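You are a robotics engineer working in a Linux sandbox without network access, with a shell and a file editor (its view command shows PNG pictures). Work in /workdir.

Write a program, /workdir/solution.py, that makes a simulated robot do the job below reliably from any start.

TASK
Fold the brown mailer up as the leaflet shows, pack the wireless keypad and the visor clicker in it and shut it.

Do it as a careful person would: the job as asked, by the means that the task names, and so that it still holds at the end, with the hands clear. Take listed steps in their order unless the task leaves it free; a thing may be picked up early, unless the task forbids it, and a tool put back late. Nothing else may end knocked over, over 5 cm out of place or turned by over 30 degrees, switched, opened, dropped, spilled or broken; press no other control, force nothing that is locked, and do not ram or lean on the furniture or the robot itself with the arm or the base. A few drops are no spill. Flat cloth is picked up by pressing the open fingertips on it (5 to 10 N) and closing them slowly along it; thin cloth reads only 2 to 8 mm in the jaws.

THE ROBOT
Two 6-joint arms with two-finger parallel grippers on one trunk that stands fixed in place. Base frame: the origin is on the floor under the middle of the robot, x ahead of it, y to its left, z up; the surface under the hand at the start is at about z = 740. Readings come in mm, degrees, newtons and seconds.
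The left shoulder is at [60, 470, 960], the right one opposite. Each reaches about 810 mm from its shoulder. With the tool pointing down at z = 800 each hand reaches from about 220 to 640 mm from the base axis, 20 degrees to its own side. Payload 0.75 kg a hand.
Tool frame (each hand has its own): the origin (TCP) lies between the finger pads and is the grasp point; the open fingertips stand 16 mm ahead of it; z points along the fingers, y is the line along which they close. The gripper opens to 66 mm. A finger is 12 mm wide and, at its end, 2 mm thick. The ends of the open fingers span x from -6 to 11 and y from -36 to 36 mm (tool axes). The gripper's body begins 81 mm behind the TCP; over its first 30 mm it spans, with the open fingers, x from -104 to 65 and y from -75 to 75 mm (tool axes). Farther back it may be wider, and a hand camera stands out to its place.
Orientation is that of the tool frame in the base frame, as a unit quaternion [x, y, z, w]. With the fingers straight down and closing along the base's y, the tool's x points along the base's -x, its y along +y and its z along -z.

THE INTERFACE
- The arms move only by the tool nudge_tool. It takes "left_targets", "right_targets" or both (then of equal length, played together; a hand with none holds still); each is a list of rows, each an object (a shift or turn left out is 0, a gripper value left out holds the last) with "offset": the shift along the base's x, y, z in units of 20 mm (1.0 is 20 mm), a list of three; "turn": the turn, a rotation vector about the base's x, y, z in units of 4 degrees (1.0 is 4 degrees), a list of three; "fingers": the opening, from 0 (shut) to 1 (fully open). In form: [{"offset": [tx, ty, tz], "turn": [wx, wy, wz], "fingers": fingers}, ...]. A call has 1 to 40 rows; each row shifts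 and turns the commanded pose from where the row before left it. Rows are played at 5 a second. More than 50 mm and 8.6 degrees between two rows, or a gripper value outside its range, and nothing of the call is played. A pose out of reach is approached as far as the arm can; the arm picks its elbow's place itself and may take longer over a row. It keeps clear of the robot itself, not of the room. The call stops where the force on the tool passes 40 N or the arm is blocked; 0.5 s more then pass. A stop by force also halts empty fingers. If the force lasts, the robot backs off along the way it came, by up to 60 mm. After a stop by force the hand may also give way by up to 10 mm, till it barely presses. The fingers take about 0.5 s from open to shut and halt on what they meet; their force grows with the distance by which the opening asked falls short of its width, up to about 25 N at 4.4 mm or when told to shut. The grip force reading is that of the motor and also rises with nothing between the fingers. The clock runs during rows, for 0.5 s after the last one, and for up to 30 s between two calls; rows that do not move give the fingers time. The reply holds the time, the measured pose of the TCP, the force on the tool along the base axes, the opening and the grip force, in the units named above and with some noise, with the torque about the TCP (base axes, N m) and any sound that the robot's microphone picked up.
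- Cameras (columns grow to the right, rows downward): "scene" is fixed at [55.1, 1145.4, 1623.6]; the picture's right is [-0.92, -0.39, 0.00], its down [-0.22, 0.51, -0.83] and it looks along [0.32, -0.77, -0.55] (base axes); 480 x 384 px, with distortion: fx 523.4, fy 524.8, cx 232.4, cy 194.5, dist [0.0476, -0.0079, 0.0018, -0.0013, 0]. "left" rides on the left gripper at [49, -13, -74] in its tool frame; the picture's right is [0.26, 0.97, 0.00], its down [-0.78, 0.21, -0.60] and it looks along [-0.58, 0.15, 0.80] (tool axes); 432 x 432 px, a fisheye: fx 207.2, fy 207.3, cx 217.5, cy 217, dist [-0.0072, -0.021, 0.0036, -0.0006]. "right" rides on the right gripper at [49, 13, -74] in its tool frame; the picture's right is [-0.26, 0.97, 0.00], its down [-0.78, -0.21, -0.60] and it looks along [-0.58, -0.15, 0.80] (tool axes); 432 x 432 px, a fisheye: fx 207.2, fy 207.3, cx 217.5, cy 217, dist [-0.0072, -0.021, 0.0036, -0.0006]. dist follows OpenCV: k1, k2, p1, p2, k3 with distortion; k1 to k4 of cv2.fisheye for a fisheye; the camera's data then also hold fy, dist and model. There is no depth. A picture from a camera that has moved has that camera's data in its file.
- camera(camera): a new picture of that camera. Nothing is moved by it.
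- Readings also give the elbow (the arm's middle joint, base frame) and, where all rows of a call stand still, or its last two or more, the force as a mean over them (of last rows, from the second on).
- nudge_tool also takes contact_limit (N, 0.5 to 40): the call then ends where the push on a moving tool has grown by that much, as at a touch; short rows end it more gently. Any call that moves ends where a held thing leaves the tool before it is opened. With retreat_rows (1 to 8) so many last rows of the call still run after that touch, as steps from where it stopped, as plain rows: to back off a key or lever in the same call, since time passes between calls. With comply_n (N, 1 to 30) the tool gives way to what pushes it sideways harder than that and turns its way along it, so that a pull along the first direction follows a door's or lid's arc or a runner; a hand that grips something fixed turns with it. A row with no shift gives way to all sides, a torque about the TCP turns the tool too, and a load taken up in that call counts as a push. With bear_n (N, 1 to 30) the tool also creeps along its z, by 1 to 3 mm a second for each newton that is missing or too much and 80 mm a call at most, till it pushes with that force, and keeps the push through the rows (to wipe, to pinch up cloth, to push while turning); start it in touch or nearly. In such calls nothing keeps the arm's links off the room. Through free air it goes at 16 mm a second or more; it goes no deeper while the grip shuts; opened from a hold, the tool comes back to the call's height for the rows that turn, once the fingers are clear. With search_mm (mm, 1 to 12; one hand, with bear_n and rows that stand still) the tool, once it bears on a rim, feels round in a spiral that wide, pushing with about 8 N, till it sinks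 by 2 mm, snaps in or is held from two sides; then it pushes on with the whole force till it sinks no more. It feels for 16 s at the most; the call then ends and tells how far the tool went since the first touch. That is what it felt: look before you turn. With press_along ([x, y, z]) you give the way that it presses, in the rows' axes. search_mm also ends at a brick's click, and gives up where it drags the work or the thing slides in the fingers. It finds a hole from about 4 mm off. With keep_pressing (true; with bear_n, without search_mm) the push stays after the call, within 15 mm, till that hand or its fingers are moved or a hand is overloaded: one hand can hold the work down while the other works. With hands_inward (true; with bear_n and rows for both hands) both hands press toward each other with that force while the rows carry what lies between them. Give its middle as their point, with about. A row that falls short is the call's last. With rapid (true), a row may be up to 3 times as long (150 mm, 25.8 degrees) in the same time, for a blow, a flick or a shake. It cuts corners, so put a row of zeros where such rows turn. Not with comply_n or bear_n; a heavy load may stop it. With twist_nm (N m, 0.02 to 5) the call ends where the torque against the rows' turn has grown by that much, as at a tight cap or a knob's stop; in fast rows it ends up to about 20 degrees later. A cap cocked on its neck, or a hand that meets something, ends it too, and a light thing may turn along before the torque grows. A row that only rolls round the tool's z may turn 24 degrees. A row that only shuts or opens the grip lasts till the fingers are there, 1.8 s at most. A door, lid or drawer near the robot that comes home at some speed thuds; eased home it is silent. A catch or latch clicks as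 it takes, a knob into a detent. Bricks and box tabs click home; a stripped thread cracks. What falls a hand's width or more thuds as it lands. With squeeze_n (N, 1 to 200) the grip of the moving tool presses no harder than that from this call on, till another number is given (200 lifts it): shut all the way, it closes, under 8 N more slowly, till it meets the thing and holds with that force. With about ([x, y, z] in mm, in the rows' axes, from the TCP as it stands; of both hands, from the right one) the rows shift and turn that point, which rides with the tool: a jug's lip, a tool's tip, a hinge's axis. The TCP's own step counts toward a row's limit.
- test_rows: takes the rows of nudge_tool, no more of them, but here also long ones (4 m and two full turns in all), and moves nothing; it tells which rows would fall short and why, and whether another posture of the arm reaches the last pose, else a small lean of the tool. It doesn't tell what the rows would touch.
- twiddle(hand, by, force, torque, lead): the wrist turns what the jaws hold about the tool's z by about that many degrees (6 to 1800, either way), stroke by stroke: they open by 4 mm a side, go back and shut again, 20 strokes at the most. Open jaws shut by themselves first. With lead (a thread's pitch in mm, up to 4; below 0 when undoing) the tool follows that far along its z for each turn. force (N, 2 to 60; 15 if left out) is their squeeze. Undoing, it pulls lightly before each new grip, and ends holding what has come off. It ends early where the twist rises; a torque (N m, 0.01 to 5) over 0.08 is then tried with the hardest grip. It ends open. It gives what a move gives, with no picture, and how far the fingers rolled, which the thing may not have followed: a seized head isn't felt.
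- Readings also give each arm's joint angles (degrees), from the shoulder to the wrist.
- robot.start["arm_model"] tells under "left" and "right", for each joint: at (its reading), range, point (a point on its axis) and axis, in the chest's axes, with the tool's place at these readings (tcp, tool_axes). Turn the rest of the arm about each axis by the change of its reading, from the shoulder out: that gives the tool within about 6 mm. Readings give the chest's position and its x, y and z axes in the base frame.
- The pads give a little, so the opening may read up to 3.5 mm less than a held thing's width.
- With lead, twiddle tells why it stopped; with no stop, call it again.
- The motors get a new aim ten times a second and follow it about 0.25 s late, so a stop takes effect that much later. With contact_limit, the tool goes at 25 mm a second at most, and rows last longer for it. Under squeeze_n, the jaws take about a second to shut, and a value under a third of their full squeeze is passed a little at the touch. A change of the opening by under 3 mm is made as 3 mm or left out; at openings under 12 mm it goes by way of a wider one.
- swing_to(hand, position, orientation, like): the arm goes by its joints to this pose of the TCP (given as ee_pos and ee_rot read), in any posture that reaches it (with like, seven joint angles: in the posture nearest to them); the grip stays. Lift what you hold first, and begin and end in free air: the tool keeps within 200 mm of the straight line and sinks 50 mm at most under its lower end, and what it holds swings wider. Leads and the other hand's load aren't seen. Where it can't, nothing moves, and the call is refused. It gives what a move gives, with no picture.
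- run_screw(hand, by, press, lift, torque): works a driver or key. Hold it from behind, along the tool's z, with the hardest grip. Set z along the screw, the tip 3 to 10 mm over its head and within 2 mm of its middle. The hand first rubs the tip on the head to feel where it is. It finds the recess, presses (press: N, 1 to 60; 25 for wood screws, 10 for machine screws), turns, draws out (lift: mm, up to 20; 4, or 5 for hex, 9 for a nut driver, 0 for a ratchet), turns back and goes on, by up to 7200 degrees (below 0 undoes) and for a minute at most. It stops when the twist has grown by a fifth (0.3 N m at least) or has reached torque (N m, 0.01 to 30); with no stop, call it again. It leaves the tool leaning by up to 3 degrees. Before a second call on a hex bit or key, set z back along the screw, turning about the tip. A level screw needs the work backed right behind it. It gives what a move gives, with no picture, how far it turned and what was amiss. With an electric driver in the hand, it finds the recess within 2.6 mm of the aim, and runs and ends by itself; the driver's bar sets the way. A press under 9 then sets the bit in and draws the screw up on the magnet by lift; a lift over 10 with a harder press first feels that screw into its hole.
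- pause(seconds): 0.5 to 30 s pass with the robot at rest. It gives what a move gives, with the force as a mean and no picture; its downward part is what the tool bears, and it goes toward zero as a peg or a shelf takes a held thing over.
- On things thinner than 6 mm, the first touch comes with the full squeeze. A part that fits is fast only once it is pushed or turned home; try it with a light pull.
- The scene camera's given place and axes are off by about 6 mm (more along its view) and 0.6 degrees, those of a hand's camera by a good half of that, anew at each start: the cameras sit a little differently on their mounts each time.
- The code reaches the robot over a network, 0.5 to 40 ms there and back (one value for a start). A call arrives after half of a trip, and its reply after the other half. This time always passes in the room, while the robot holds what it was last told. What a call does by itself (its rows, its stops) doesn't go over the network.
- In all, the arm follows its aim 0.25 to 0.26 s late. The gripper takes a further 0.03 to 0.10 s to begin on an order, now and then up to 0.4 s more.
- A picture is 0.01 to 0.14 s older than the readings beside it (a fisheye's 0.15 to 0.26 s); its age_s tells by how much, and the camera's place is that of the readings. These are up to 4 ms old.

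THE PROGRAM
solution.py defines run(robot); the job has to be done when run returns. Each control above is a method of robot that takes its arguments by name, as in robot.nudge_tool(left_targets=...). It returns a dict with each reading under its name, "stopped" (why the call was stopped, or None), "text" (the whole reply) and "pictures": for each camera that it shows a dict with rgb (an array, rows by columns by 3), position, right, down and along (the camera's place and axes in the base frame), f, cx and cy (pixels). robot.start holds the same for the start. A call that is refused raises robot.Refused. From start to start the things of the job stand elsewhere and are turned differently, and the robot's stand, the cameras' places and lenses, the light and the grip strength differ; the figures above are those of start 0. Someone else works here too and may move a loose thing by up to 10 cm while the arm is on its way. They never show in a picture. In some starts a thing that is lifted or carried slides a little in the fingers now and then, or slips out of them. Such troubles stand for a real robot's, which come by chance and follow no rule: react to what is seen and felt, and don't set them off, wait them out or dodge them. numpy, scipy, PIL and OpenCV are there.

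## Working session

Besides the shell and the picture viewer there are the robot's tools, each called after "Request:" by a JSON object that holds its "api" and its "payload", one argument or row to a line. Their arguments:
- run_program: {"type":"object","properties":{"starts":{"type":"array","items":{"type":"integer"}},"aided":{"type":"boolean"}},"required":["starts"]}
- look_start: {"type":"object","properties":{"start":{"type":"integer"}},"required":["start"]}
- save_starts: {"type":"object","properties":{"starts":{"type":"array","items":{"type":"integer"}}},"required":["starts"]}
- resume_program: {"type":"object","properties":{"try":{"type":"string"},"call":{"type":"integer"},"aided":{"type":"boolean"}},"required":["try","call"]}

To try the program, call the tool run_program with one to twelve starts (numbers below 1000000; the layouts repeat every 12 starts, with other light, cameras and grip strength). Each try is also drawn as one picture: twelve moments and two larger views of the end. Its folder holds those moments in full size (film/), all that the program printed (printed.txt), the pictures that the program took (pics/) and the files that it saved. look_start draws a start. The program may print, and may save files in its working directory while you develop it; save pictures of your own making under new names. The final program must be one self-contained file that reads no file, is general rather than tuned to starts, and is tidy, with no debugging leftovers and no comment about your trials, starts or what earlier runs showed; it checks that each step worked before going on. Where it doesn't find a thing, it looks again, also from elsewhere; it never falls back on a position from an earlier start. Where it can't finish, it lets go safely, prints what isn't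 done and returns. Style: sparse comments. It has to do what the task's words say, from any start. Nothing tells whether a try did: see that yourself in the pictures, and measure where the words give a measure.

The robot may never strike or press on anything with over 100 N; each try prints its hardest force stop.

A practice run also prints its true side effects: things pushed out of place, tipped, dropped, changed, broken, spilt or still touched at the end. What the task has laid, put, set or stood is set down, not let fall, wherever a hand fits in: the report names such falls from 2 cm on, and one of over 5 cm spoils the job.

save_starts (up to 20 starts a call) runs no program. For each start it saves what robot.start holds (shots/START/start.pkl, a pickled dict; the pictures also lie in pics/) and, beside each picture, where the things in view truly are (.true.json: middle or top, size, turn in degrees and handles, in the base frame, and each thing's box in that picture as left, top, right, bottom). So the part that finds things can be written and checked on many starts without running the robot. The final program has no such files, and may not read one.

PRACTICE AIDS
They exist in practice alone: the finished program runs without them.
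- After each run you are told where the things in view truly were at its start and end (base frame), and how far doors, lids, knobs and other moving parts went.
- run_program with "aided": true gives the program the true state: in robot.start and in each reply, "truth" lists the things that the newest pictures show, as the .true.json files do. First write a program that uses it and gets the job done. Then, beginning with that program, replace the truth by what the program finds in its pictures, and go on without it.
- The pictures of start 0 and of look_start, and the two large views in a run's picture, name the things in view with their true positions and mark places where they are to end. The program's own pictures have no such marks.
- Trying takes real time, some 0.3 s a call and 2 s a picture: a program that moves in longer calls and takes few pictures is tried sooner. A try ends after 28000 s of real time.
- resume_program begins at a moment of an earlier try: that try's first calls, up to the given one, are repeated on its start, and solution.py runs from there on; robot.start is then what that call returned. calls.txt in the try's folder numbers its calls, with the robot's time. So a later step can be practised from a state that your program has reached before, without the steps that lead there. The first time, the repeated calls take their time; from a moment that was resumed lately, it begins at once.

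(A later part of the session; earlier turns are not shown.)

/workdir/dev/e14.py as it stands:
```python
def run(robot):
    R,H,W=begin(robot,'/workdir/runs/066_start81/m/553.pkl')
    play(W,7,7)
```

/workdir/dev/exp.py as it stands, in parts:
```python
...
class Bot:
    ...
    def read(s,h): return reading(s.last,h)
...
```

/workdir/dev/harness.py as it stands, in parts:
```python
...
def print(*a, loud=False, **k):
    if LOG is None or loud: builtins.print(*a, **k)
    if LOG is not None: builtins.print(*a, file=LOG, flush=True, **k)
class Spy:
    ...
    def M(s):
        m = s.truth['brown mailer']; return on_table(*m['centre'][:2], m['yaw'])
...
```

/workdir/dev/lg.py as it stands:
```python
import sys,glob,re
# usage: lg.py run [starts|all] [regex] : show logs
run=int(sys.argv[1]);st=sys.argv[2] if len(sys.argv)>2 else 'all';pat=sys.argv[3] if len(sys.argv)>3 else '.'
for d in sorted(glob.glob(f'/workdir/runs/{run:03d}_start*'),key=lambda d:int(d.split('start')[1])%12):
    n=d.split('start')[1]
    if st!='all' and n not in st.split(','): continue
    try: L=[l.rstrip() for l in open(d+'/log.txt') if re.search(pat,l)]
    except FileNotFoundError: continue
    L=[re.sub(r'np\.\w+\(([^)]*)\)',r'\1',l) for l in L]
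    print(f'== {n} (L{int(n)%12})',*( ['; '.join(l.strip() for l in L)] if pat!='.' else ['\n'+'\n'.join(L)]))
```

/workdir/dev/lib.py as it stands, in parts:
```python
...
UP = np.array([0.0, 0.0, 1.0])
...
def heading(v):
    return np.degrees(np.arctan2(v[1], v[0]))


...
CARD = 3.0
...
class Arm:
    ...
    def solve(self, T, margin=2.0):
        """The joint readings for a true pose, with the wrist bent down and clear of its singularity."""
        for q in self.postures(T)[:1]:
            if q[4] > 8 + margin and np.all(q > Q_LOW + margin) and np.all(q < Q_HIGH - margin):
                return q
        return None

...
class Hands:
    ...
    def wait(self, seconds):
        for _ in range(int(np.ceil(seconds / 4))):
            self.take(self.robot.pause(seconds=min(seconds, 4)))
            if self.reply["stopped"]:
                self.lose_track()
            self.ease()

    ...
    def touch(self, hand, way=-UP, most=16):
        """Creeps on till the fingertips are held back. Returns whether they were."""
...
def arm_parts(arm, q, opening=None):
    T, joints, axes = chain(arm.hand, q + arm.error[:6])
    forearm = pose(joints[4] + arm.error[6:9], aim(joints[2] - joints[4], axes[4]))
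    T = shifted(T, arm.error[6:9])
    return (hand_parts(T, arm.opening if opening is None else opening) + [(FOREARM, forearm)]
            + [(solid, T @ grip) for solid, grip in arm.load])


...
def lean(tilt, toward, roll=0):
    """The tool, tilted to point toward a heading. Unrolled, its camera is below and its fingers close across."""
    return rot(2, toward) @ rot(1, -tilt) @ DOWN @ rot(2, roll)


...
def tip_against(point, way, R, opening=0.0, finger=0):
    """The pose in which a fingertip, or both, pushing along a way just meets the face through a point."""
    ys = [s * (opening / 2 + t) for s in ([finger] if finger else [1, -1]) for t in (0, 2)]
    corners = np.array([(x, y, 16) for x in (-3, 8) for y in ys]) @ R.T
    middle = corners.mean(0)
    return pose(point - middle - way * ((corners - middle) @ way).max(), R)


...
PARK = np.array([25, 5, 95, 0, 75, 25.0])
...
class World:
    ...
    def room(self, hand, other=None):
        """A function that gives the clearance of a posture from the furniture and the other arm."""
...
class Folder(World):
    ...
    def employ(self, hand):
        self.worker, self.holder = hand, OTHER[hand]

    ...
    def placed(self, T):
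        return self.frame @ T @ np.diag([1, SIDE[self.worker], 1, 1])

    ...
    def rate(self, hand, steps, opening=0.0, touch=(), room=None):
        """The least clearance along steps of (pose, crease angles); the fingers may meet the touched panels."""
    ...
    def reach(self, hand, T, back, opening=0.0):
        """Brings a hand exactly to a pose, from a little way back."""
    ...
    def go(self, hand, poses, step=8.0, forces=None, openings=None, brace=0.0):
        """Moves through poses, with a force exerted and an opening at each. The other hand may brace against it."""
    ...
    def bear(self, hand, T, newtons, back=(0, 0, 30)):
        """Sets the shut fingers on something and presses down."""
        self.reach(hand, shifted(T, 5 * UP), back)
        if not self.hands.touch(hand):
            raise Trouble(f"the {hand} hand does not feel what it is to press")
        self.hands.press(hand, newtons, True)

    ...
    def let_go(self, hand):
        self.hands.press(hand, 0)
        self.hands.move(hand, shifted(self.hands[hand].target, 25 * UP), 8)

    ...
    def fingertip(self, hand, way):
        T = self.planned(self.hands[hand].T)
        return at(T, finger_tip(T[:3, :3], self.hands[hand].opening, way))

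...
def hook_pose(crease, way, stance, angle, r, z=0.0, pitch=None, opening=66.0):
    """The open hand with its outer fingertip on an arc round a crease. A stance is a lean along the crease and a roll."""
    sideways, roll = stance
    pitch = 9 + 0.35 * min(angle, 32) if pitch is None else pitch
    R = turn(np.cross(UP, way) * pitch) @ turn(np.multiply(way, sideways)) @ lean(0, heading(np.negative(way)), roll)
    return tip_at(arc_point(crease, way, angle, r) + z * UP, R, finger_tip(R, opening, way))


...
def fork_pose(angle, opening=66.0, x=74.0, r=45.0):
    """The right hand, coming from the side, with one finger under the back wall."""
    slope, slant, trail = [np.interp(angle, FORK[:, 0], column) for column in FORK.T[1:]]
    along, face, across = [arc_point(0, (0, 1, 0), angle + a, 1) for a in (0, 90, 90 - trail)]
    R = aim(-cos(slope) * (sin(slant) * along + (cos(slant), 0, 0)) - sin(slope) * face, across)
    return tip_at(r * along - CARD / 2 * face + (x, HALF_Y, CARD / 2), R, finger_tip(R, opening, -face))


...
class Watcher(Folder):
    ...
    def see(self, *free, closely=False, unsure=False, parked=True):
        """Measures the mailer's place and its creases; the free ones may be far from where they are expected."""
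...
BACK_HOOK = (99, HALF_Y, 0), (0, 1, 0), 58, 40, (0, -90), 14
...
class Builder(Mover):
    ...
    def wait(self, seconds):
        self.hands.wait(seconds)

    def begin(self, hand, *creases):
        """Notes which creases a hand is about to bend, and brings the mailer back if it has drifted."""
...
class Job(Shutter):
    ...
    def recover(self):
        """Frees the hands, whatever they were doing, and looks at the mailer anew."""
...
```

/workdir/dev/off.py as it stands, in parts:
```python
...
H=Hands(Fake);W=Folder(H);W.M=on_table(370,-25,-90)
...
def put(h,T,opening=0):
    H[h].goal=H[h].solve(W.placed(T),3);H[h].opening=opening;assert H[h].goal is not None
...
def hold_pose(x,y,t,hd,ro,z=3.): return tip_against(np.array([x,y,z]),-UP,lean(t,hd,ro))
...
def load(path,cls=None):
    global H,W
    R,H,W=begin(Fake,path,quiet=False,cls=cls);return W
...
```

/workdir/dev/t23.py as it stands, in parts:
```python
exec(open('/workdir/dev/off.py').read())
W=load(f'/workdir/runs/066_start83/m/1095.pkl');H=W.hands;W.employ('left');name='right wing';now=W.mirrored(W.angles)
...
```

```bash
cd /workdir && python3 dev/lg.py 66 73,79 | awk '/MARK 1 /{p=1} /MARK 2 /{p=0} p' | cut -c1-200; python3 dev/lg.py 72 88,92 | awk '/MARK 1 /{p=1} /MARK 2 /{p=0} p' | cut -c1-200; cat dev/off.py | head -80
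```

```text
MARK 1 call 336 t 448 cpu 31
slide [-70. -10.   3.] [125.   0.   3.] (0, 0)
  slid [array([-0.5,  2.4, -0.4]), array([ 0.6,  0.6, -0.2])]
[379] move_to: box=395,-37,-94 | saw  0.72
slide [-70. -10.   3.] [125.   0.   3.] (0, 0)
  slid [array([-0.5,  2.9, -0.3]), array([-0.8,  0.3, -0.4])]
[418] move_to: box=392,-36,-93 | saw  0.72
[432] back_wall:  | saw  0.62
  hook z -0.6 in -1.2 up -14.0 6.0
[448] lift: box=393,-38,-95 back=5 lid=-2 Rwing=-1 | saw back=5 Rbe=0 0.61
Trying to raise the back wall: the mailer has slipped
   ^ at 448 ['back_wall', 'lift']
[451] failed:  | r tip [225.7 -32.1 213.1] aim [224.5 -35.4 211.9] F [-1.9  5.4  1. ] w 65.5
[457] recover:  | saw back=6 Rbe=1 0.73
[465] recover:  | saw back=6 Rbe=0 0.74
slide [-70. -10.   3.] [125.   0.   3.] (0, 0)
  slid [array([-0.1,  2.5, -0.6]), array([-1. , -1.2, -0.7])]
[504] move_to: box=392,-37,-94 | saw  0.73
[519] back_wall:  | saw  0.61
  hook z -0.7 in -2.4 up -4.2 6.0
[540] lift: back=8 front=1 lid=-1 Rbe=4 | saw back=8 Rbe=1 0.60
[565] back_wall: box=391,-37,-94 back=76 lid=0 Rbe=5 | saw back=76 Rbe=6 0.64
MARK 1 call 213 t 368 cpu 39
[227] back_wall: box=389,-27,-91 | saw  0.69
  hook z 1.3 in -1.6 up -1.8 6.0
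[243] lift: box=388,-27,-92 back=7 lid=-2 Rwing=-1 | saw back=7 Rbe=-2 0.67
  [259] ODD stopped in row 9 (left hand): the force on the tool passed its limit at 40 N (the readings are from after the stop); the commanded pose is now the measured one
Trying to raise the back wall: a hand is blocked
   ^ at 259 ['back_wall', 'go', 'run', 'send', 'play', 'lose_track']
[262] failed: box=370,-23,-98 back=88 front=1 lid=0 Rbe=6 Rwing=0 | r tip [72.2 20.8 38.2] aim [72.2 20.8 38.2] F [ 0.5 -1.9  0.5] w 30.0
[271] recover: box=349,-39,-111 back=66 Rwing=1 | saw back=66 Rbe=4 0.68
Trying to raise the back wall: the right hand finds no free way
   ^ at 274 ['recover', 'park', 'look_from', 'travel']
[277] failed: box=348,-39,-112 back=65 | r tip [79.8 86.6 60.1] aim [79.  86.9 61.6] F [-2.   1.4 -4. ] w 29.6
[283] recover: box=348,-44,-115 back=59 Ltop=0 lid=1 Rwing=2 | saw back=60 Rbe=3 0.74
[293] recover: box=347,-44,-115 | saw back=57 Rbe=5 0.79
slide [-125.    0.    3.] [ 70. -10.   3.] (0, 0)
  slid [array([-0.4,  4.7, -0.6]), array([ 0.7,  1.1, -0.1])]
[330] move_to: box=387,-19,-94 back=51 Ltop=1 lid=0 Rwing=1 | saw  0.81
[344] back_wall:  | saw  0.72
[364] back_wall: back=76 Lbe=-1 Rbe=5 Rwing=0 | saw back=77 Rbe=9 0.65
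MARK 1 call 187 t 314 cpu 31
[202] back_wall:  | saw  0.57
  hook z 1.4 in -2.9 up -19.8 6.0
[220] lift: box=378,-22,-94 back=3 lid=-1 | saw back=3 Rbe=-1 0.58
  hook z 1.1 in -1.5 up -6.3 6.0
[239] lift: box=375,-22,-96 back=6 lid=-2 Rwing=-1 | saw back=6 Rbe=-1 0.60
Trying to raise the back wall: the right arm cannot reach
   ^ at 253 ['back_wall', 'go', 'joint_path']
[256] failed: box=375,-21,-96 back=107 lid=-1 Rbe=7 | r tip [72.3 38.8 46.3] aim [74.4 36.7 42.8] F [-4.8 11.2 -3.7] w 9.8
[265] recover: box=375,-22,-96 back=45 lid=0 Rbe=10 Rwing=1 | saw back=47 Rbe=10 0.62
[275] recover: Ltop=0 | saw back=46 Rbe=8 0.75
slide [-125.    0.    3.] [125.   0.   3.] (0, 0)
  slid [array([-4. ,  0.8, -0.1]), array([-0.8,  1.2, -0.3])]
[310] move_to: box=383,-23,-90 back=44 | saw  0.72
[323] back_wall: box=384,-23,-90 | saw  0.68
  [330] ODD stopped in row 5 (right hand): the held thing left the tool; the commanded pose is now the measured one
  [336] ODD stopped in row 4 (right hand): the held thing left the tool; the commanded pose is now the measured one
[344] back_wall: box=381,-27,-93 back=74 Lfe=1 lid=-1 Rbe=7 Rwing=-1 | saw back=74 Rbe=8 0.57
MARK 1 call 187 t 305 cpu 29
[201] back_wall:  | saw  0.52
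  hook z 0.3 in 0.0 up -16.9 6.0
[219] lift: box=385,-11,-94 Ltop=0 Router=1 Rtop=0 | saw back=0 Rbe=-1 0.53
  hook z 0.1 in -0.9 up -18.2 6.0
[238] lift: box=379,-10,-97 back=2 Louter=1 lid=-1 Router=0 | saw back=2 Rbe=-1 0.54
Trying to raise the back wall: the mailer has slipped
   ^ at 238 ['back_wall', 'lift']
[241] failed:  | r tip [226.5 -23.8 211.1] aim [228.4 -24.3 211.9] F [-3.5  5.9  0.5] w 66.0
[247] recover: back=3 Louter=0 lid=0 | saw back=5 Rbe=1 0.56
[255] recover:  | saw back=4 Rbe=-1 0.67
slide [-125.    0.    3.] [125.   0.   3.] (0, 0)
  slid [array([ 0.5, -0.5, -0.4]), array([-0.7,  0.8, -0.1])]
[295] move_to: box=390,-12,-92 Lwing=1 Ltop=1 Rtop=1 | saw  0.64
[309] back_wall: box=391,-14,-91 | saw  0.54
  hook z 0.2 in -1.9 up -8.3 6.0
[329] lift: box=387,-14,-94 back=6 lid=-2 Rwing=-1 | saw back=5 Rbe=-1 0.54
  hook z 0.3 in -1.5 up -6.8 6.0
[344] lift: box=385,-14,-95 back=7 lid=-1 Rbe=3 | saw back=7 Rbe=1 0.53
[365] back_wall:  | saw back=7 Rbe=2 0.53
Trying to raise the back wall: the back wall does not stay up
   ^ at 367 ['back_wall']
[370] failed: back=8 Rwing=0 | r tip [225.4 -42.2 212.6] aim [225.8 -41.6 211.9] F [-1.5  4.3 -1.2] w 66.0
[376] recover:  | saw back=9 Rbe=3 0.58
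[384] recover:  | saw back=8 Rbe=2 0.69
  [395] ODD left hand out of reach, approached as far as the arm can: row 2 (row 2: the arm would meet the robot's body; short by 4.0 mm and 0.0 degrees)
Trying to raise the back wall: a hand is blocked
   ^ at 395 ['back_wall', 'hold', 'bear', 'press', 'send', 'play', 'lose_track']
[398] failed: box=386,-15,-95 | r tip [226.8 -43.1 210.7] aim [226.8 -43.1 210.7] F [-2.4  3.7 -0.8] w 66.0
[404] recover: box=382,-4,-96 back=9 Ltop=0 | saw back=11 Rbe=1 0.52
[415] recover:  | saw back=9 Rbe=2 0.72
slide [-125.    0.    3.] [125.   0.   3.] (0, 0)
  slid [array([ 0.2, -0.4, -0.6]), array([-1.4,  0.1, -0.1])]
[450] move_to: box=390,-13,-92 | saw  0.67
[462] back_wall:  | saw  0.52
  [479] ODD stopped in row 5 (right hand): the held thing left the tool; the commanded pose is now the measured one
  [485] ODD stopped in row 3 (right hand): the held thing left the tool; the commanded pose is now the measured one
[493] back_wall: box=386,-14,-95 back=73 front=1 Rbe=8 Rwing=-1 | saw back=73 Rbe=9 0.64
import sys;sys.path.insert(0,'/workdir/dev')
exec(open('/workdir/dev/lib.py').read());exec(open('/workdir/dev/harness.py').read())
class Fake:
    start=pickle.load(open('/workdir/shots/55/start.pkl','rb'));Refused=Exception
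H=Hands(Fake);W=Folder(H);W.M=on_table(370,-25,-90)
for h in HANDS: H[h].goal=PARK.copy()
def put(h,T,opening=0):
    H[h].goal=H[h].solve(W.placed(T),3);H[h].opening=opening;assert H[h].goal is not None
def detail(h,steps,opening=0,touch=()):
    room=W.room(h)
    for T,st in steps:
        q=H[h].solve(W.placed(T),3)
        if q is None: print(st,'unreachable',H[h].postures(W.placed(T))[:1]);continue
        P=arm_parts(H[h],q,opening);F=W.frames(**st)
        g={n:(gap_to(P[:2],at(F[n],CARD_POINTS[n])),gap_to(P[2:],at(F[n],CARD_POINTS[n]))) for n in PANELS}
        print({ABBR(k):round(v) for k,v in st.items()},'room %.0f'%room(P),'q',q.round(),' '.join(f'{ABBR(n)}:{a:.0f}/{b:.0f}' for n,(a,b) in g.items() if min(a,b)<14))
def rank(h,options,plan,opening=0,touch=(),n=8):
    room=W.room(h);r=sorted([(W.rate(h,plan(o),opening,touch,room),i,o) for i,o in enumerate(options)],key=lambda t:(-t[0],t[1]))
    print(h,' '.join(f'{o}:{g:.0f}' for g,i,o in r[:n]));return r[0][2]
from itertools import product
from scipy.optimize import differential_evolution as de
W.M=on_table(378,-25,-90)
def hold_pose(x,y,t,hd,ro,z=3.): return tip_against(np.array([x,y,z]),-UP,lean(t,hd,ro))
def design(bounds,make,holder='left',it=20,pop=8,cost=lambda v:0,cap=16):
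    """make(v) -> (holder pose, holder touch, [(steps, opening, touch)...])"""
    h=OTHER[holder]
    def score(v,show=False):
        T,ht,strokes=make(v);H[h].goal=PARK;g=30
        if T is not None:
            states=[(T,st) for steps,_,_ in strokes for _,st in steps]
            g=W.rate(holder,states,0,ht)
            if show: detail(holder,[states[0],states[-1]])
            if g<-50: return 100
            put(holder,T)
        else: H[holder].goal=PARK
        for steps,w,touch in strokes:
            g=min(g,W.rate(h,steps,w,touch))
            if show: detail(h,steps,w)
        return -max(min(g,cap+.1*(g-cap)),-90)+cost(v)
    r=de(score,bounds,maxiter=it,popsize=pop,seed=1,polish=False,tol=0);print('best',r.x.round(),round(-r.fun,1));score(r.x,True);return r.x
def load(path,cls=None):
    global H,W
    R,H,W=begin(Fake,path,quiet=False,cls=cls);return W
def here(h,opening=None):
    detail(h,[(W.planned(H[h].target),{})],H[h].opening if opening is None else opening)
```

```bash
cd /workdir && cat dev/e14.py | head -30; cat dev/mk.py; cat > /tmp/o1.py <<'E'
exec(open('/workdir/dev/off.py').read())
for mk in ('072_start93/m/167.pkl','072_start91/m/209.pkl','072_start92/m/187.pkl'):
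    W=load('/workdir/runs/'+mk);W.employ('right');print(mk,W.M[:2,3])
    crease,way,length,top,stance,_=BACK_HOOK
    hook=[(hook_pose(crease,np.array(way,float),stance,a,length),{'back':a}) for a in (0,20,40)]
    for st in ((55,-30,43,89,38),(53,-33,45,89,38),(55,-30,43,89,20),(55,-30,43,89,0),(55,-30,43,70,20),(55,-30,43,70,0),(55,-30,43,55,0),(55,-30,43,55,20),(55,-30,35,70,20),(55,-30,43,30,180),(55,-30,43,50,180),(55,-30,43,70,180),(55,-30,43,50,160),(55,-30,43,50,200)):
        T=hold_pose(*st);H['right'].goal=PARK.copy()
        g=W.rate('left',[(T,{})],0,['floor'])
        if g<-50: print(st,'unreach');continue
        put('left',T);room=W.room('right')
        f=lambda T,o: round(room(arm_parts(H['right'],H['right'].solve(W.placed(T),0.5),o))) if H['right'].solve(W.placed(T),0.5) is not None else None
        print(st,round(g,1),round(T[2,1],2),'hook',[f(T,66) for T,_ in hook],'fork',[f(fork_pose(a,o),o) for a,o in ((0,66),(40,66),(70,66),(90,9),(112,9),(130,30))],H['left'].goal.round())
E
timeout 300 python3 /tmp/o1.py
```

```text
def run(robot):
    R,H,W=begin(robot,'/workdir/runs/066_start81/m/553.pkl')
    play(W,7,7)
import sys,glob
s=''.join(open(f).read() for f in sorted(glob.glob('/workdir/src/*.py')))
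open('/workdir/dev/lib.py','w').write(s)
if len(sys.argv)>1: s+='\n'+open('/workdir/dev/harness.py').read()+'\n'+open(sys.argv[1]).read()
open('/workdir/solution.py','w').write(s)
compile(s,'solution.py','exec')
/workdir
072_start93/m/167.pkl [384.2 -19.3]
(55, -30, 43, 89, 38) 12.4 0.42 hook [30, 30, 30] fork [7, 15, 20, 21, 21, 2] [ 74.  61.  57. -47.  57.  60.]
(53, -33, 45, 89, 38) 8.9 0.44 hook [30, 30, 30] fork [7, 15, 20, 21, 21, 9] [ 75.  61.  59. -50.  57.  63.]
(55, -30, 43, 89, 20) 12.8 0.23 hook [30, 30, 30] fork [7, 15, 20, 21, 21, 2] [ 74.  61.  57. -47.  57.  78.]
(55, -30, 43, 89, 0) 14.8 0.0 hook [30, 30, 30] fork [7, 15, 20, 21, 21, 8] [ 74.  61.  57. -47.  57.  99.]
(55, -30, 43, 70, 20) 13.2 0.23 hook [30, 30, 30] fork [7, 15, 20, 21, 21, 18] [ 72.  53.  74. -56.  37.  75.]
(55, -30, 43, 70, 0) 13.8 0.0 hook [30, 30, 30] fork [7, 15, 20, 21, 21, 21] [ 72.  53.  75. -57.  37.  95.]
(55, -30, 43, 55, 0) 14.6 0.0 hook [30, 30, 30] fork [7, 15, 20, 21, 21, 21] [ 68.  49.  83. -65.  22.  91.]
(55, -30, 43, 55, 20) 13.8 0.23 hook [30, 30, 30] fork [7, 15, 20, 21, 21, 21] [ 68.  49.  83. -65.  22.  71.]
(55, -30, 35, 70, 20) 15.5 0.2 hook [30, 30, 26] fork [7, 15, 20, 21, 21, 0] [ 70.  53.  69. -39.  39.  57.]
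(55, -30, 43, 30, 180) unreach
(55, -30, 43, 50, 180) 11.3 0.0 hook [30, 30, 30] fork [7, 15, 20, 21, 21, 21] [ 67.  48.  86. -70.  17. -88.]
(55, -30, 43, 70, 180) -15.3 0.0 hook [30, 30, 30] fork [7, 15, 20, 21, 21, 21] [ 72.  53.  75. -57.  37. -84.]
(55, -30, 43, 50, 160) -7.8 0.23 hook [30, 30, 30] fork [7, 15, 20, 21, 21, 21] [ 67.  48.  86. -70.  17. -68.]
(55, -30, 43, 50, 200) 10.7 -0.23 hook [30, 30, 30] fork [7, 15, 20, 21, 21, 21] [  67.   48.   86.  -70.   17. -108.]
/workdir
072_start91/m/209.pkl [386.3 -23. ]
(55, -30, 43, 89, 38) 12.4 0.42 hook [30, 30, 30] fork [7, 15, 20, 21, 21, 2] [ 74.  64.  52. -47.  61.  57.]
(53, -33, 45, 89, 38) 8.9 0.44 hook [30, 30, 30] fork [7, 15, 20, 21, 21, 9] [ 74.  64.  54. -50.  60.  60.]
(55, -30, 43, 89, 20) 12.8 0.23 hook [30, 30, 30] fork [7, 15, 20, 21, 21, 2] [ 73.  64.  52. -47.  61.  75.]
(55, -30, 43, 89, 0) 14.8 0.0 hook [30, 30, 30] fork [7, 15, 20, 21, 21, 8] [ 73.  64.  52. -47.  60.  95.]
(55, -30, 43, 70, 20) 13.2 0.23 hook [30, 30, 30] fork [7, 15, 20, 21, 21, 18] [ 71.  55.  71. -55.  40.  71.]
(55, -30, 43, 70, 0) 13.8 0.0 hook [30, 30, 30] fork [7, 15, 20, 21, 21, 21] [ 71.  55.  71. -55.  40.  91.]
(55, -30, 43, 55, 0) 14.6 0.0 hook [30, 30, 30] fork [7, 15, 20, 21, 21, 21] [ 68.  51.  80. -63.  25.  86.]
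(55, -30, 43, 55, 20) 13.8 0.23 hook [30, 30, 30] fork [7, 15, 20, 21, 21, 21] [ 68.  51.  80. -63.  25.  66.]
(55, -30, 35, 70, 20) 15.5 0.2 hook [30, 30, 26] fork [7, 15, 20, 21, 21, 0] [ 69.  55.  66. -39.  43.  55.]
(55, -30, 43, 30, 180) unreach
(55, -30, 43, 50, 180) 12.0 0.0 hook [30, 30, 30] fork [7, 15, 20, 21, 21, 21] [ 67.  50.  83. -67.  20. -93.]
(55, -30, 43, 70, 180) -13.0 0.0 hook [30, 30, 30] fork [7, 15, 20, 21, 21, 21] [ 71.  55.  72. -56.  40. -87.]
(55, -30, 43, 50, 160) -5.8 0.23 hook [30, 30, 30] fork [7, 15, 20, 21, 21, 21] [ 67.  50.  83. -67.  20. -73.]
(55, -30, 43, 50, 200) 11.1 -0.23 hook [30, 30, 30] fork [7, 15, 20, 21, 21, 21] [  67.   50.   83.  -67.   20. -113.]
/workdir
072_start92/m/187.pkl [387.2  -9.4]
(55, -30, 43, 89, 38) 12.4 0.42 hook [30, 30, 30] fork [7, 15, 20, 21, 21, 2] [ 75.  60.  61. -52.  53.  62.]
(53, -33, 45, 89, 38) 8.9 0.44 hook [30, 30, 30] fork [7, 15, 20, 21, 21, 9] [ 76.  60.  63. -55.  54.  66.]
(55, -30, 43, 89, 20) 12.8 0.23 hook [30, 30, 30] fork [7, 15, 20, 21, 21, 2] [ 75.  60.  61. -52.  53.  81.]
(55, -30, 43, 89, 0) 14.8 0.0 hook [30, 30, 30] fork [7, 15, 20, 21, 21, 8] [ 75.  59.  62. -52.  53. 101.]
(55, -30, 43, 70, 20) 13.2 0.23 hook [30, 30, 30] fork [7, 15, 20, 21, 21, 18] [ 72.  52.  78. -62.  34.  77.]
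(55, -30, 43, 70, 0) 13.8 0.0 hook [30, 30, 30] fork [7, 15, 20, 21, 21, 21] [ 72.  52.  78. -62.  34.  97.]
(55, -30, 43, 55, 0) 14.6 0.0 hook [30, 30, 30] fork [7, 15, 20, 21, 21, 21] [ 69.  48.  86. -72.  20.  94.]
(55, -30, 43, 55, 20) 13.8 0.23 hook [30, 30, 30] fork [7, 15, 20, 21, 21, 21] [ 69.  48.  86. -72.  20.  74.]
(55, -30, 35, 70, 20) 15.5 0.2 hook [30, 30, 26] fork [7, 15, 20, 21, 21, 0] [ 70.  52.  73. -44.  36.  59.]
(55, -30, 43, 30, 180) unreach
(55, -30, 43, 50, 180) 12.0 0.0 hook [30, 30, 30] fork [7, 15, 20, 21, 21, 21] [ 68.  47.  89. -78.  15. -84.]
(55, -30, 43, 70, 180) -12.4 0.0 hook [30, 30, 30] fork [7, 15, 20, 21, 21, 21] [ 73.  52.  78. -63.  34. -82.]
(55, -30, 43, 50, 160) -4.7 0.23 hook [30, 30, 30] fork [7, 15, 20, 21, 21, 21] [ 68.  47.  88. -78.  15. -64.]
(55, -30, 43, 50, 200) 11.0 -0.23 hook [30, 30, 30] fork [7, 15, 20, 21, 21, 21] [  68.   47.   89.  -78.   15. -104.]
```

```bash
cd /workdir && cat > dev/e15.py <<'E'
def run(robot):
    R,H,W=begin(robot,'/workdir/runs/072_start93/m/167.pkl')
    crease,way,length,top,stance,_=BACK_HOOK; way=np.array(way,float); hand='right'
    for st in [(55,-30,43,70,0),(55,-30,43,89,38),(55,-30,43,70,20),(53,-33,45,89,38),(55,-30,43,89,0),(55,-30,43,70,-25)]:
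        try:
            W.begin(hand,'back')
            W.bear('left',tip_against(np.array([st[0],st[1],CARD]),-UP,lean(*st[2:])),19)
            W.see(); M0=R.M()
            W.reach(hand, hook_pose(crease, way, stance, 0, length + 4, 7), 35 * UP, 66.0)
            down = 6 * UP * H.touch(hand, most=14)
            z = max(W.fingertip(hand, way)[2], -4)
            toward = (W.fingertip('left', way) - W.fingertip(hand, way)) * (1, 1, 0)
            skew = toward / abs(toward @ way) + way
            a0=W.fingertip('left',way); out=[]
            W.go(hand, [hook_pose(crease, way, stance, 0, r, z) for r in (length + 1, length - 2)], 2, [-down - 3 * way, -down + 15 * (skew - way)], brace=0.4)
            out.append((W.fingertip('left',way)-a0,W.fingertip(hand,way)-crease))
            H.wait(2)
            out.append((W.fingertip('left',way)-a0,W.fingertip(hand,way)-crease))
            W.go(hand,[hook_pose(crease, way, stance, 0, length+8, 5),hook_pose(crease, way, stance, 0, length+8, 45)],brace=1.0)
            W.let_go('left'); W.see(); D=inv(M0)@R.M()
            print(st,'holder z',a0[2].round(1),*[f'| holder {a[:2]} hook {b[1]:.1f}' for a,b in out],'box',D[:2,3],round(heading(D[:,0]),1),loud=True)
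        except Trouble as e:
            print(st,e,loud=True); W.recover()
E
python3 dev/mk.py dev/e15.py; grep -n "^167 \|^168 " runs/072_start93/calls.txt | cut -c1-150
```

```text
167:167 287.3 s camera
168:168 289.3 s nudge_tool
```

Request:
{"api": "resume_program", "payload": {
  "try": "072_start93",
  "call": 167,
  "aided": true
}}

```text
start 93: the program ran to its end; ended at 593 s after 238 calls; force stops 0; side effects: none; picture: runs/073_start93/film.png
truly, at the start (base frame, mm): brown mailer middle [309.0, 34.0, 741.0], turned -94.0 degrees; wireless keypad middle [499.0, -308.0, 749.0], turned -143.0 degrees; brown mailer inside top [313.0, 33.0, 743.0], turned -94.0 degrees; visor clicker middle [303.0, 350.0, 748.0], turned 119.0 degrees; brown mailer left back ear middle [403.0, 137.0, 741.0], turned to 0.0 degrees (shut 90.0, open 0.0); brown mailer left wall top middle [321.0, 186.0, 741.0], turned to 0.0 degrees (shut 90.0, open 0.0); brown mailer left outer wall middle [319.0, 152.0, 741.0], turned to -0.0 degrees (shut 90.0, open 0.0); brown mailer left inner wall middle [324.0, 219.0, 741.0], turned to 0.0 degrees (shut 90.0, open 0.0); brown mailer right wall top middle [298.0, -119.0, 741.0], turned to 0.0 degrees (shut 90.0, open 0.0); brown mailer right outer wall middle [300.0, -85.0, 741.0], turned to -0.0 degrees (shut 90.0, open 0.0); brown mailer right inner wall middle [295.0, -152.0, 741.0], turned to 0.0 degrees (shut 90.0, open 0.0); brown mailer right back ear middle [386.0, -83.0, 741.0], turned to 0.0 degrees (shut 90.0, open 0.0); brown mailer left lid wing middle [490.0, 119.0, 741.0], turned to 0.0 degrees (shut 90.0, open 0.0); brown mailer back wall middle [396.0, 27.0, 741.0], turned to -0.0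 degrees (shut 90.0, open 0.0); brown mailer left front ear middle [233.0, 150.0, 741.0], turned to -0.0 degrees (shut 90.0, open 0.0); brown mailer right front ear middle [216.0, -69.0, 741.0], turned to -0.0 degrees (shut 90.0, open 0.0)
truly, at the end (base frame, mm): brown mailer middle [385.0, -29.0, 742.0], turned -93.0 degrees; wireless keypad middle [496.0, -348.0, 749.0], turned 90.0 degrees; brown mailer inside top [389.0, -29.0, 743.0], turned -93.0 degrees; visor clicker middle [303.0, 350.0, 748.0], turned 119.0 degrees; brown mailer left inner wall middle [395.0, 157.0, 742.0], turned to -0.0 degrees (shut 90.0, open 0.0); brown mailer right inner wall middle [376.0, -215.0, 742.0], turned to -0.0 degrees (shut 90.0, open 0.0); brown mailer left wall top middle [393.0, 124.0, 742.0], turned to 0.0 degrees (shut 90.0, open 0.0); brown mailer right wall top middle [377.0, -182.0, 742.0], turned to 0.6 degrees (shut 90.0, open 0.0); brown mailer left outer wall middle [391.0, 90.0, 742.0], turned to 0.0 degrees (shut 90.0, open 0.0); brown mailer left front ear middle [305.0, 85.0, 742.0], turned to 0.0 degrees (shut 90.0, open 0.0); brown mailer right outer wall middle [379.0, -148.0, 742.0], turned to 0.1 degrees (shut 90.0, open 0.0); brown mailer right front ear middle [294.0, -134.0, 742.0], turned to 0.1 degrees (shut 90.0, open 0.0); brown mailer left back ear middle [477.0, 76.0, 742.0], turned to 0.0 degrees (shut 90.0, open 0.0); brown mailer right back ear middle [465.0, -143.0, 742.0], turned to 0.4 degrees (shut 90.0, open 0.0); brown mailer front wall middle [299.0, -24.0, 742.0], turned to 0.2 degrees (shut 90.0, open 0.0); brown mailer left lid wing middle [563.0, 61.0, 742.0], turned to 0.0 degrees (shut 90.0, open 0.0)
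truly, parts that move: brown mailer left back ear turns from 90 (shut) to 0 (open) degrees: 0 at the start, 0 to 0 on the way, 0 at the end; brown mailer left wall top turns from 90 (shut) to 0 (open) degrees: 0 at the start, 0 to 0 on the way, 0 at the end; brown mailer left outer wall turns from 90 (shut) to 0 (open) degrees: -0 at the start, -0 to 0.4 on the way, 0 at the end; brown mailer left inner wall turns from 90 (shut) to 0 (open) degrees: 0 at the start, 0 to 0 on the way, -0 at the end; brown mailer right wall top turns from 90 (shut) to 0 (open) degrees: 0 at the start, 0 to 0.8 on the way, 0.6 at the end; brown mailer right outer wall turns from 90 (shut) to 0 (open) degrees: -0 at the start, -0.1 to 0.1 on the way, 0.1 at the end; brown mailer right inner wall turns from 90 (shut) to 0 (open) degrees: 0 at the start, 0 to 0 on the way, -0 at the end; brown mailer right back ear turns from 90 (shut) to 0 (open) degrees: 0 at the start, 0 to 0.8 on the way, 0.4 at the end
(55, -30, 43, 70, 0) holder z 6.0 | holder [-0.  -0.3] hook 57.0 | holder [ 0.4 -0.3] hook 56.7 box [1. 0.] -1.0
(55, -30, 43, 89, 38) holder z 5.4 | holder [ 0.  -0.1] hook 57.6 | holder [ 0.  -0.3] hook 57.3 box [ 0. -0.] -1.0
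(55, -30, 43, 70, 20) holder z 5.7 | holder [ 0.2 -0.3] hook 57.2 | holder [ 0.3 -0.5] hook 56.8 box [2. 0.] -1.0
(53, -33, 45, 89, 38) holder z 5.4 | holder [-2.9  5.4] hook 52.7 | holder [-3.1  5.9] hook 51.6 box [-1.8 -5.1] -1.0
(55, -30, 43, 89, 0) holder z 6.2 | holder [-0.  -1.1] hook 56.5 | holder [ 0.  -1.3] hook 56.1 box [ 0. -1.] -1.0
(55, -30, 43, 70, -25) holder z 5.7 | holder [ 0.3 -0.6] hook 56.8 | holder [ 0.3 -0.6] hook 56.6 box [1. 0.] -1.0
```

```bash
cd /workdir && cat > dev/hk.py <<'E'
import sys,glob,re
for run in sys.argv[1:]:
    T={}
    for d in sorted(glob.glob(f'/workdir/runs/{int(run):03d}_start*'),key=lambda d:int(d.split('start')[1])%12):
        L=open(d+'/log.txt').read().split('\n');n=d.split('start')[1]
        for i,l in enumerate(L):
            if 'hook z' in l:
                nx=next((x for x in L[i+1:i+4] if 'lift:' in x),None)
                if not nx: continue
                m=re.search(r'saw (\w+)=(-?\d+)',nx);z,inn,up=re.search(r'z (\S+) in (\S+) up (\S+)',l).groups()
                T.setdefault(m[1],{}).setdefault(n,[]).append(f'{m[2]}(z{float(z):.0f},{float(up):.0f})')
    for k,v in T.items(): print(run,k,'; '.join(f'{n}: '+' '.join(x) for n,x in v.items()))
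E
python3 dev/hk.py 66 72; cat dev/t15.py | head -30
```

```text
66 back 72: 6(z4,-17); 73: 5(z-1,-14) 8(z-1,-4); 74: 7(z4,-3); 75: 7(z0,-1); 76: 7(z1,-1); 77: 7(z1,-2); 78: 7(z0,-2); 79: 7(z1,-2); 80: 6(z3,-4); 81: 8(z-1,0); 82: 7(z-0,-1); 83: 7(z1,-3)
66 front 72: 24(z2,-2); 73: 23(z-1,-3); 74: 25(z0,0); 75: 20(z1,-1); 76: 21(z1,-4); 77: 16(z-1,0); 78: 22(z-1,-1); 79: 18(z1,1); 80: 22(z0,-1); 81: 22(z1,-5); 82: 21(z-1,2); 83: 21(z-1,-4)
66 Router 72: 13(z2,-2); 73: 2(z-0,-3) 1(z-1,-3) 14(z-0,-2); 74: 2(z0,-4) 13(z0,-4); 75: 0(z0,-6) 11(z0,-4); 76: 11(z2,-2); 77: 5(z0,-4) 6(z0,-4) 3(z0,-2) 6(z0,-4) 13(z0,-4); 78: 12(z0,-3); 79: 1(z1,-2) 11(z2,-2); 80: 12(z-4,-3); 81: 13(z-0,-4); 82: 1(z-0,-4) 1(z-1,-5) 12(z-0,-4); 83: 12(z0,-3)
66 Louter 72: 3(z2,-3) 2(z2,-11) 2(z1,-2) 2(z1,-3) 2(z1,-4) 7(z1,-4) 10(z1,-7); 73: 1(z6,-10) 4(z-4,-4) 6(z-4,-10); 74: 3(z-4,-5) 5(z-4,-10); 75: 11(z-4,-3); 76: 10(z1,-4); 77: 0(z1,-5) 0(z1,-4) -0(z1,-4) 7(z1,-5); 80: 3(z0,-5) 3(z0,-5) 2(z0,-4) 8(z0,-5) 11(z0,-8); 81: 3(z-0,-4) 3(z-0,-3) 2(z-0,-4) 2(z-1,-4) 2(z-0,-4) 2(z-1,-4) 7(z-1,-5) 12(z-1,-9); 82: 8(z-4,-5); 83: -0(z2,-2) -1(z1,-1) 11(z1,-1)
72 back 84: -0(z8,-23) 6(z1,-5); 85: 5(z5,-17) 8(z-0,-6); 86: 0(z-0,-20) 1(z0,-17) 3(z-0,-20) 5(z-0,-8); 87: 8(z3,-0); 88: 3(z1,-20) 6(z1,-6); 89: 7(z1,-1); 90: 5(z-0,-14) 11(z6,-6); 91: -1(z1,-16) 1(z2,-18) 1(z2,-19) 1(z2,-22) 0(z1,-21) 5(z2,-8); 92: 0(z0,-17) 2(z0,-18) 5(z0,-8) 7(z0,-7); 93: 1(z-2,-19) 1(z-2,-20) 2(z-2,-18) 1(z-2,-20) 1(z-2,-23) 1(z-2,-19) 1(z-2,-25) 1(z-1,-21) 2(z-2,-24) 2(z-2,-20) 1(z-2,-21); 94: 1(z-0,-22) 2(z-0,-21) 6(z-1,-6); 95: 6(z2,-5)
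72 front 84: 20(z2,-3); 85: 1(z6,-11) 22(z-1,0); 86: 23(z0,-4); 87: 17(z0,-1); 88: 17(z0,1); 89: 18(z-0,-3); 90: 21(z-1,-4); 91: 1(z0,-8) 21(z1,-3); 92: 18(z0,-0); 94: 22(z-4,-3); 95: 4(z0,-7) 23(z0,-5)
72 Router 84: 1(z1,-5) 1(z6,-6) 13(z2,-3); 85: 14(z-0,-1); 86: 2(z0,-3) 14(z0,-3); 87: 1(z0,-5) 12(z0,-4); 88: 3(z1,-4) 13(z2,-4); 89: 11(z1,-4); 90: 3(z0,-2) 14(z0,-3); 91: 2(z1,-4) 2(z1,-5) 12(z1,-4); 92: 11(z-4,-4); 94: 1(z-0,-7) 12(z-1,-4); 95: 0(z1,-4) 0(z1,-5) 0(z1,-5) 1(z1,-4) 3(z1,-5) 10(z1,-6)
72 Louter 84: 3(z1,-3) 13(z1,-2); 85: 11(z-4,-4); 86: 11(z-4,-3); 88: 1(z1,-2) 1(z1,-2) 3(z1,-0) 13(z1,-2); 89: 2(z1,-3) 1(z1,-4) 12(z1,-3); 90: 2(z1,-4) 12(z1,-3); 92: 1(z1,-4) 2(z1,-3) 2(z1,-3) 9(z1,-4); 94: 10(z-4,-5); 95: 1(z1,-2) 2(z1,-3) 2(z1,-2) 13(z1,-2)
import glob,re,sys
for d in sorted(glob.glob('/workdir/runs/06[2-9]_start*')):
    try: L=open(d+'/log.txt').read().split('\n')
    except: continue
    st={};hook=''
    for l in L:
        if l.startswith('  hook'): hook=l.strip()
        if not l.startswith('['): continue
        before=dict(st)
        for k,v in re.findall(r'(\w+)=(-?\d+)(?= |$)',l.split('|')[0]): st[k]=int(v)
        m=re.search(r'lift:.*saw ([LR])outer',l)
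        if m:
            s=m[1];g=lambda S,k:S.get(s+k,0)
            print(d[-11:],s,'ears',g(before,'be'),g(before,'fe'),'back',before.get('back'),'front',before.get('front'),'| from',g(before,'outer'),g(before,'top'),g(before,'inner'),'to',g(st,'outer'),g(st,'top'),g(st,'inner'),'ears',g(st,'be'),g(st,'fe'),hook[5:])
```

```bash
cd /workdir && grep -c "S200" runs/0[5-7]*/log.txt 2>/dev/null | grep -v ":0"; python3 dev/lg.py 72 all "front_wall: .*Lfe" | sed 's/box=[^ ]* //g' | cut -c1-200;  python3 dev/lg.py 66 all "front_wall: .*Lfe|back_wall: .*saw back" | sed 's/box=[^ ]* //g; s/[LR][fb]e=[-0-9]* //g' | cut -c1-200; python3 dev/lg.py 72 84 | awk '/MARK 0 /{p=1} /MARK 1 /{p=0} p' | cut -c1-200
```

```text
runs/055_start15/log.txt:1
runs/066_start72/log.txt:1
runs/066_start73/log.txt:1
runs/066_start75/log.txt:6
runs/066_start76/log.txt:1
runs/066_start78/log.txt:2
runs/066_start79/log.txt:6
runs/066_start80/log.txt:1
runs/066_start82/log.txt:5
runs/066_start83/log.txt:1
== 84 (L0) [427] front_wall: front=95 Lfe=-43 Rfe=-43 | saw front=95 Lfe=-42 Rfe=-42 back=72 0.81
== 85 (L1) [440] front_wall: front=95 Lfe=-41 Rfe=-41 | saw front=95 Lfe=-40 Rfe=-40 back=72 0.75
== 86 (L2) [674] front_wall: front=94 Lfe=-40 Rfe=-40 | saw front=94 Lfe=-39 Rfe=-38 back=75 0.70
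== 87 (L3) 
== 88 (L4) [412] front_wall: back=72 front=95 Lfe=-42 lid=0 Rfe=-42 | saw front=93 Lfe=-40 Rfe=-40 back=73 0.75
== 89 (L5) [318] front_wall: front=95 Lfe=-41 Rfe=-41 | saw front=92 Lfe=-38 Rfe=-41 back=76 0.75
== 90 (L6) [332] front_wall: front=95 Lfe=-42 Rfe=-42 | saw front=94 Lfe=-41 Rfe=-42 back=75 0.75
== 91 (L7) [694] front_wall: back=63 front=95 Lfe=-41 Rfe=-41 | saw front=92 Lfe=-38 Rfe=-40 back=64 0.83
== 92 (L8) [601] front_wall: front=94 Lfe=-41 Rfe=-41 | saw front=94 Lfe=-39 Rfe=-39 back=72 0.73
== 93 (L9) 
== 94 (L10) [581] front_wall: front=94 Lfe=-39 Rfe=-39 | saw front=93 Lfe=-38 Rfe=-37 back=74 0.72
== 95 (L11) [359] front_wall: front=94 Lfe=-40 Rfe=-40 | saw front=91 Lfe=-38 Rfe=-41 back=71 0.73
== 72 (L0) [300] back_wall: back=75 front=1 lid=0 | saw back=76 0.70; [366] front_wall: back=74 front=96 | saw front=95 back=74 0.79
== 73 (L1) [565] back_wall: back=76 lid=0 | saw back=76 0.64; [679] front_wall: back=74 front=95 | saw front=95 back=74 0.72
== 74 (L2) [282] back_wall: back=75 front=1 lid=0 | saw back=75 0.64; [359] front_wall: front=95 | saw front=94 back=73 0.73
== 75 (L3) [256] back_wall: back=76 front=1 lid=0 Rwing=-1 | saw back=75 0.62; [365] front_wall: back=73 front=95 | saw front=94 back=73 0.67
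== 76 (L4) [251] back_wall: back=75 lid=-1 | saw back=76 0.62; [320] front_wall: front=95 lid=0 | saw front=95 back=73 0.72
== 77 (L5) [245] back_wall: back=76 front=1 lid=-1 Rwing=-1 | saw back=76 0.58; [314] front_wall: front=94 | saw front=92 back=76 0.71
== 78 (L6) [248] back_wall: back=75 front=1 lid=-1 | saw back=76 0.67; [320] front_wall: front=95 Ltop=0 | saw front=92 back=75 0.79
== 79 (L7) [364] back_wall: back=76 Rwing=0 | saw back=77 0.65; [431] front_wall: front=95 | saw front=92 back=75 0.74
== 80 (L8) [247] back_wall: back=73 front=1 lid=-1 | saw back=73 0.74; [318] front_wall: front=95 | saw front=95 back=72 0.79
== 81 (L9) [207] back_wall: back=76 front=1 lid=0 Rwing=-1 | saw back=77 0.69; [281] front_wall: back=75 front=94 | saw front=94 back=75 0.78
== 82 (L10) [307] back_wall: back=76 front=1 lid=-1 | saw back=76 0.59; [420] front_wall: back=73 front=95 | saw front=93 back=73 0.68
== 83 (L11) [244] back_wall: back=76 front=1 lid=0 Rtop=1 | saw back=76 0.61; [311] front_wall: front=95 | saw front=94 back=75 0.70
MARK 0 call 72 t 130 cpu 17
spot [386. -22.] -91.0
blank [350.4  23.5] -118.2 scene 291 0.96
item clicker [ 427.9  338.6 -136.8] 0.97
item keypad [ 548.8 -342.2   73.2] 0.92
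item keypad [ 547.2 -341.5   73.2] 0.97
aside keypad (542, -344, 0) (0, 0, 0)
blank [350.4  23.8] -118.2 scene 291 0.96
item clicker [ 427.8  338.8 -136.9] 0.97
item keypad [ 543.6 -345.8    0.3] 0.9
slide [-125.    0.    3.] [ 70. -10.   3.] (0, 0)
  slid [array([ 1.3,  1.3, -0.1]), array([ 4.5, -7.2, -1.1])]
blank [364.6 -14.9] -103.1 scene 294 0.97
item clicker [ 428.3  339.  -137.1] 0.97
item keypad [ 544.1 -346.2    0.2] 0.9
slide [-125.    0.    3.] [125.   0.   3.] (0, 0)
  [172] ODD stopped in row 3 (right hand): the force on the tool passed its limit at 40 N (the readings are from after the stop); the commanded pose is now the measured one
Trying to bring the mailer within reach: a hand is blocked
   ^ at 172 ['make_room', 'slide', 'run', 'send', 'play', 'lose_track']
[175] failed: box=367,-20,-101 Ltop=1 Rtop=1 | r tip [123.7   9.3   6.5] aim [123.7   9.3   6.5] F [-1.8  1.2 -0.1] w 0.0
spot [386. -22.] -91.0
blank [369.8 -19.2] -100.8 scene 292 0.96
item clicker [ 428.2  338.8 -136.9] 0.97
item keypad [ 543.8 -346.1    0.2] 0.9
slide [-125.    0.    3.] [125.   0.   3.] (0, 0)
  slid [array([-2.7,  0.7, -0.2]), array([-0.3,  2.2, -0.2])]
blank [384.9 -20.4] -91.3 scene 289 0.95
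item clicker [ 428.   338.8 -137.1] 0.97
item keypad [ 543.6 -346.     0.1] 0.9
[239] make_room: box=383,-21,-91 | saw  0.79
```

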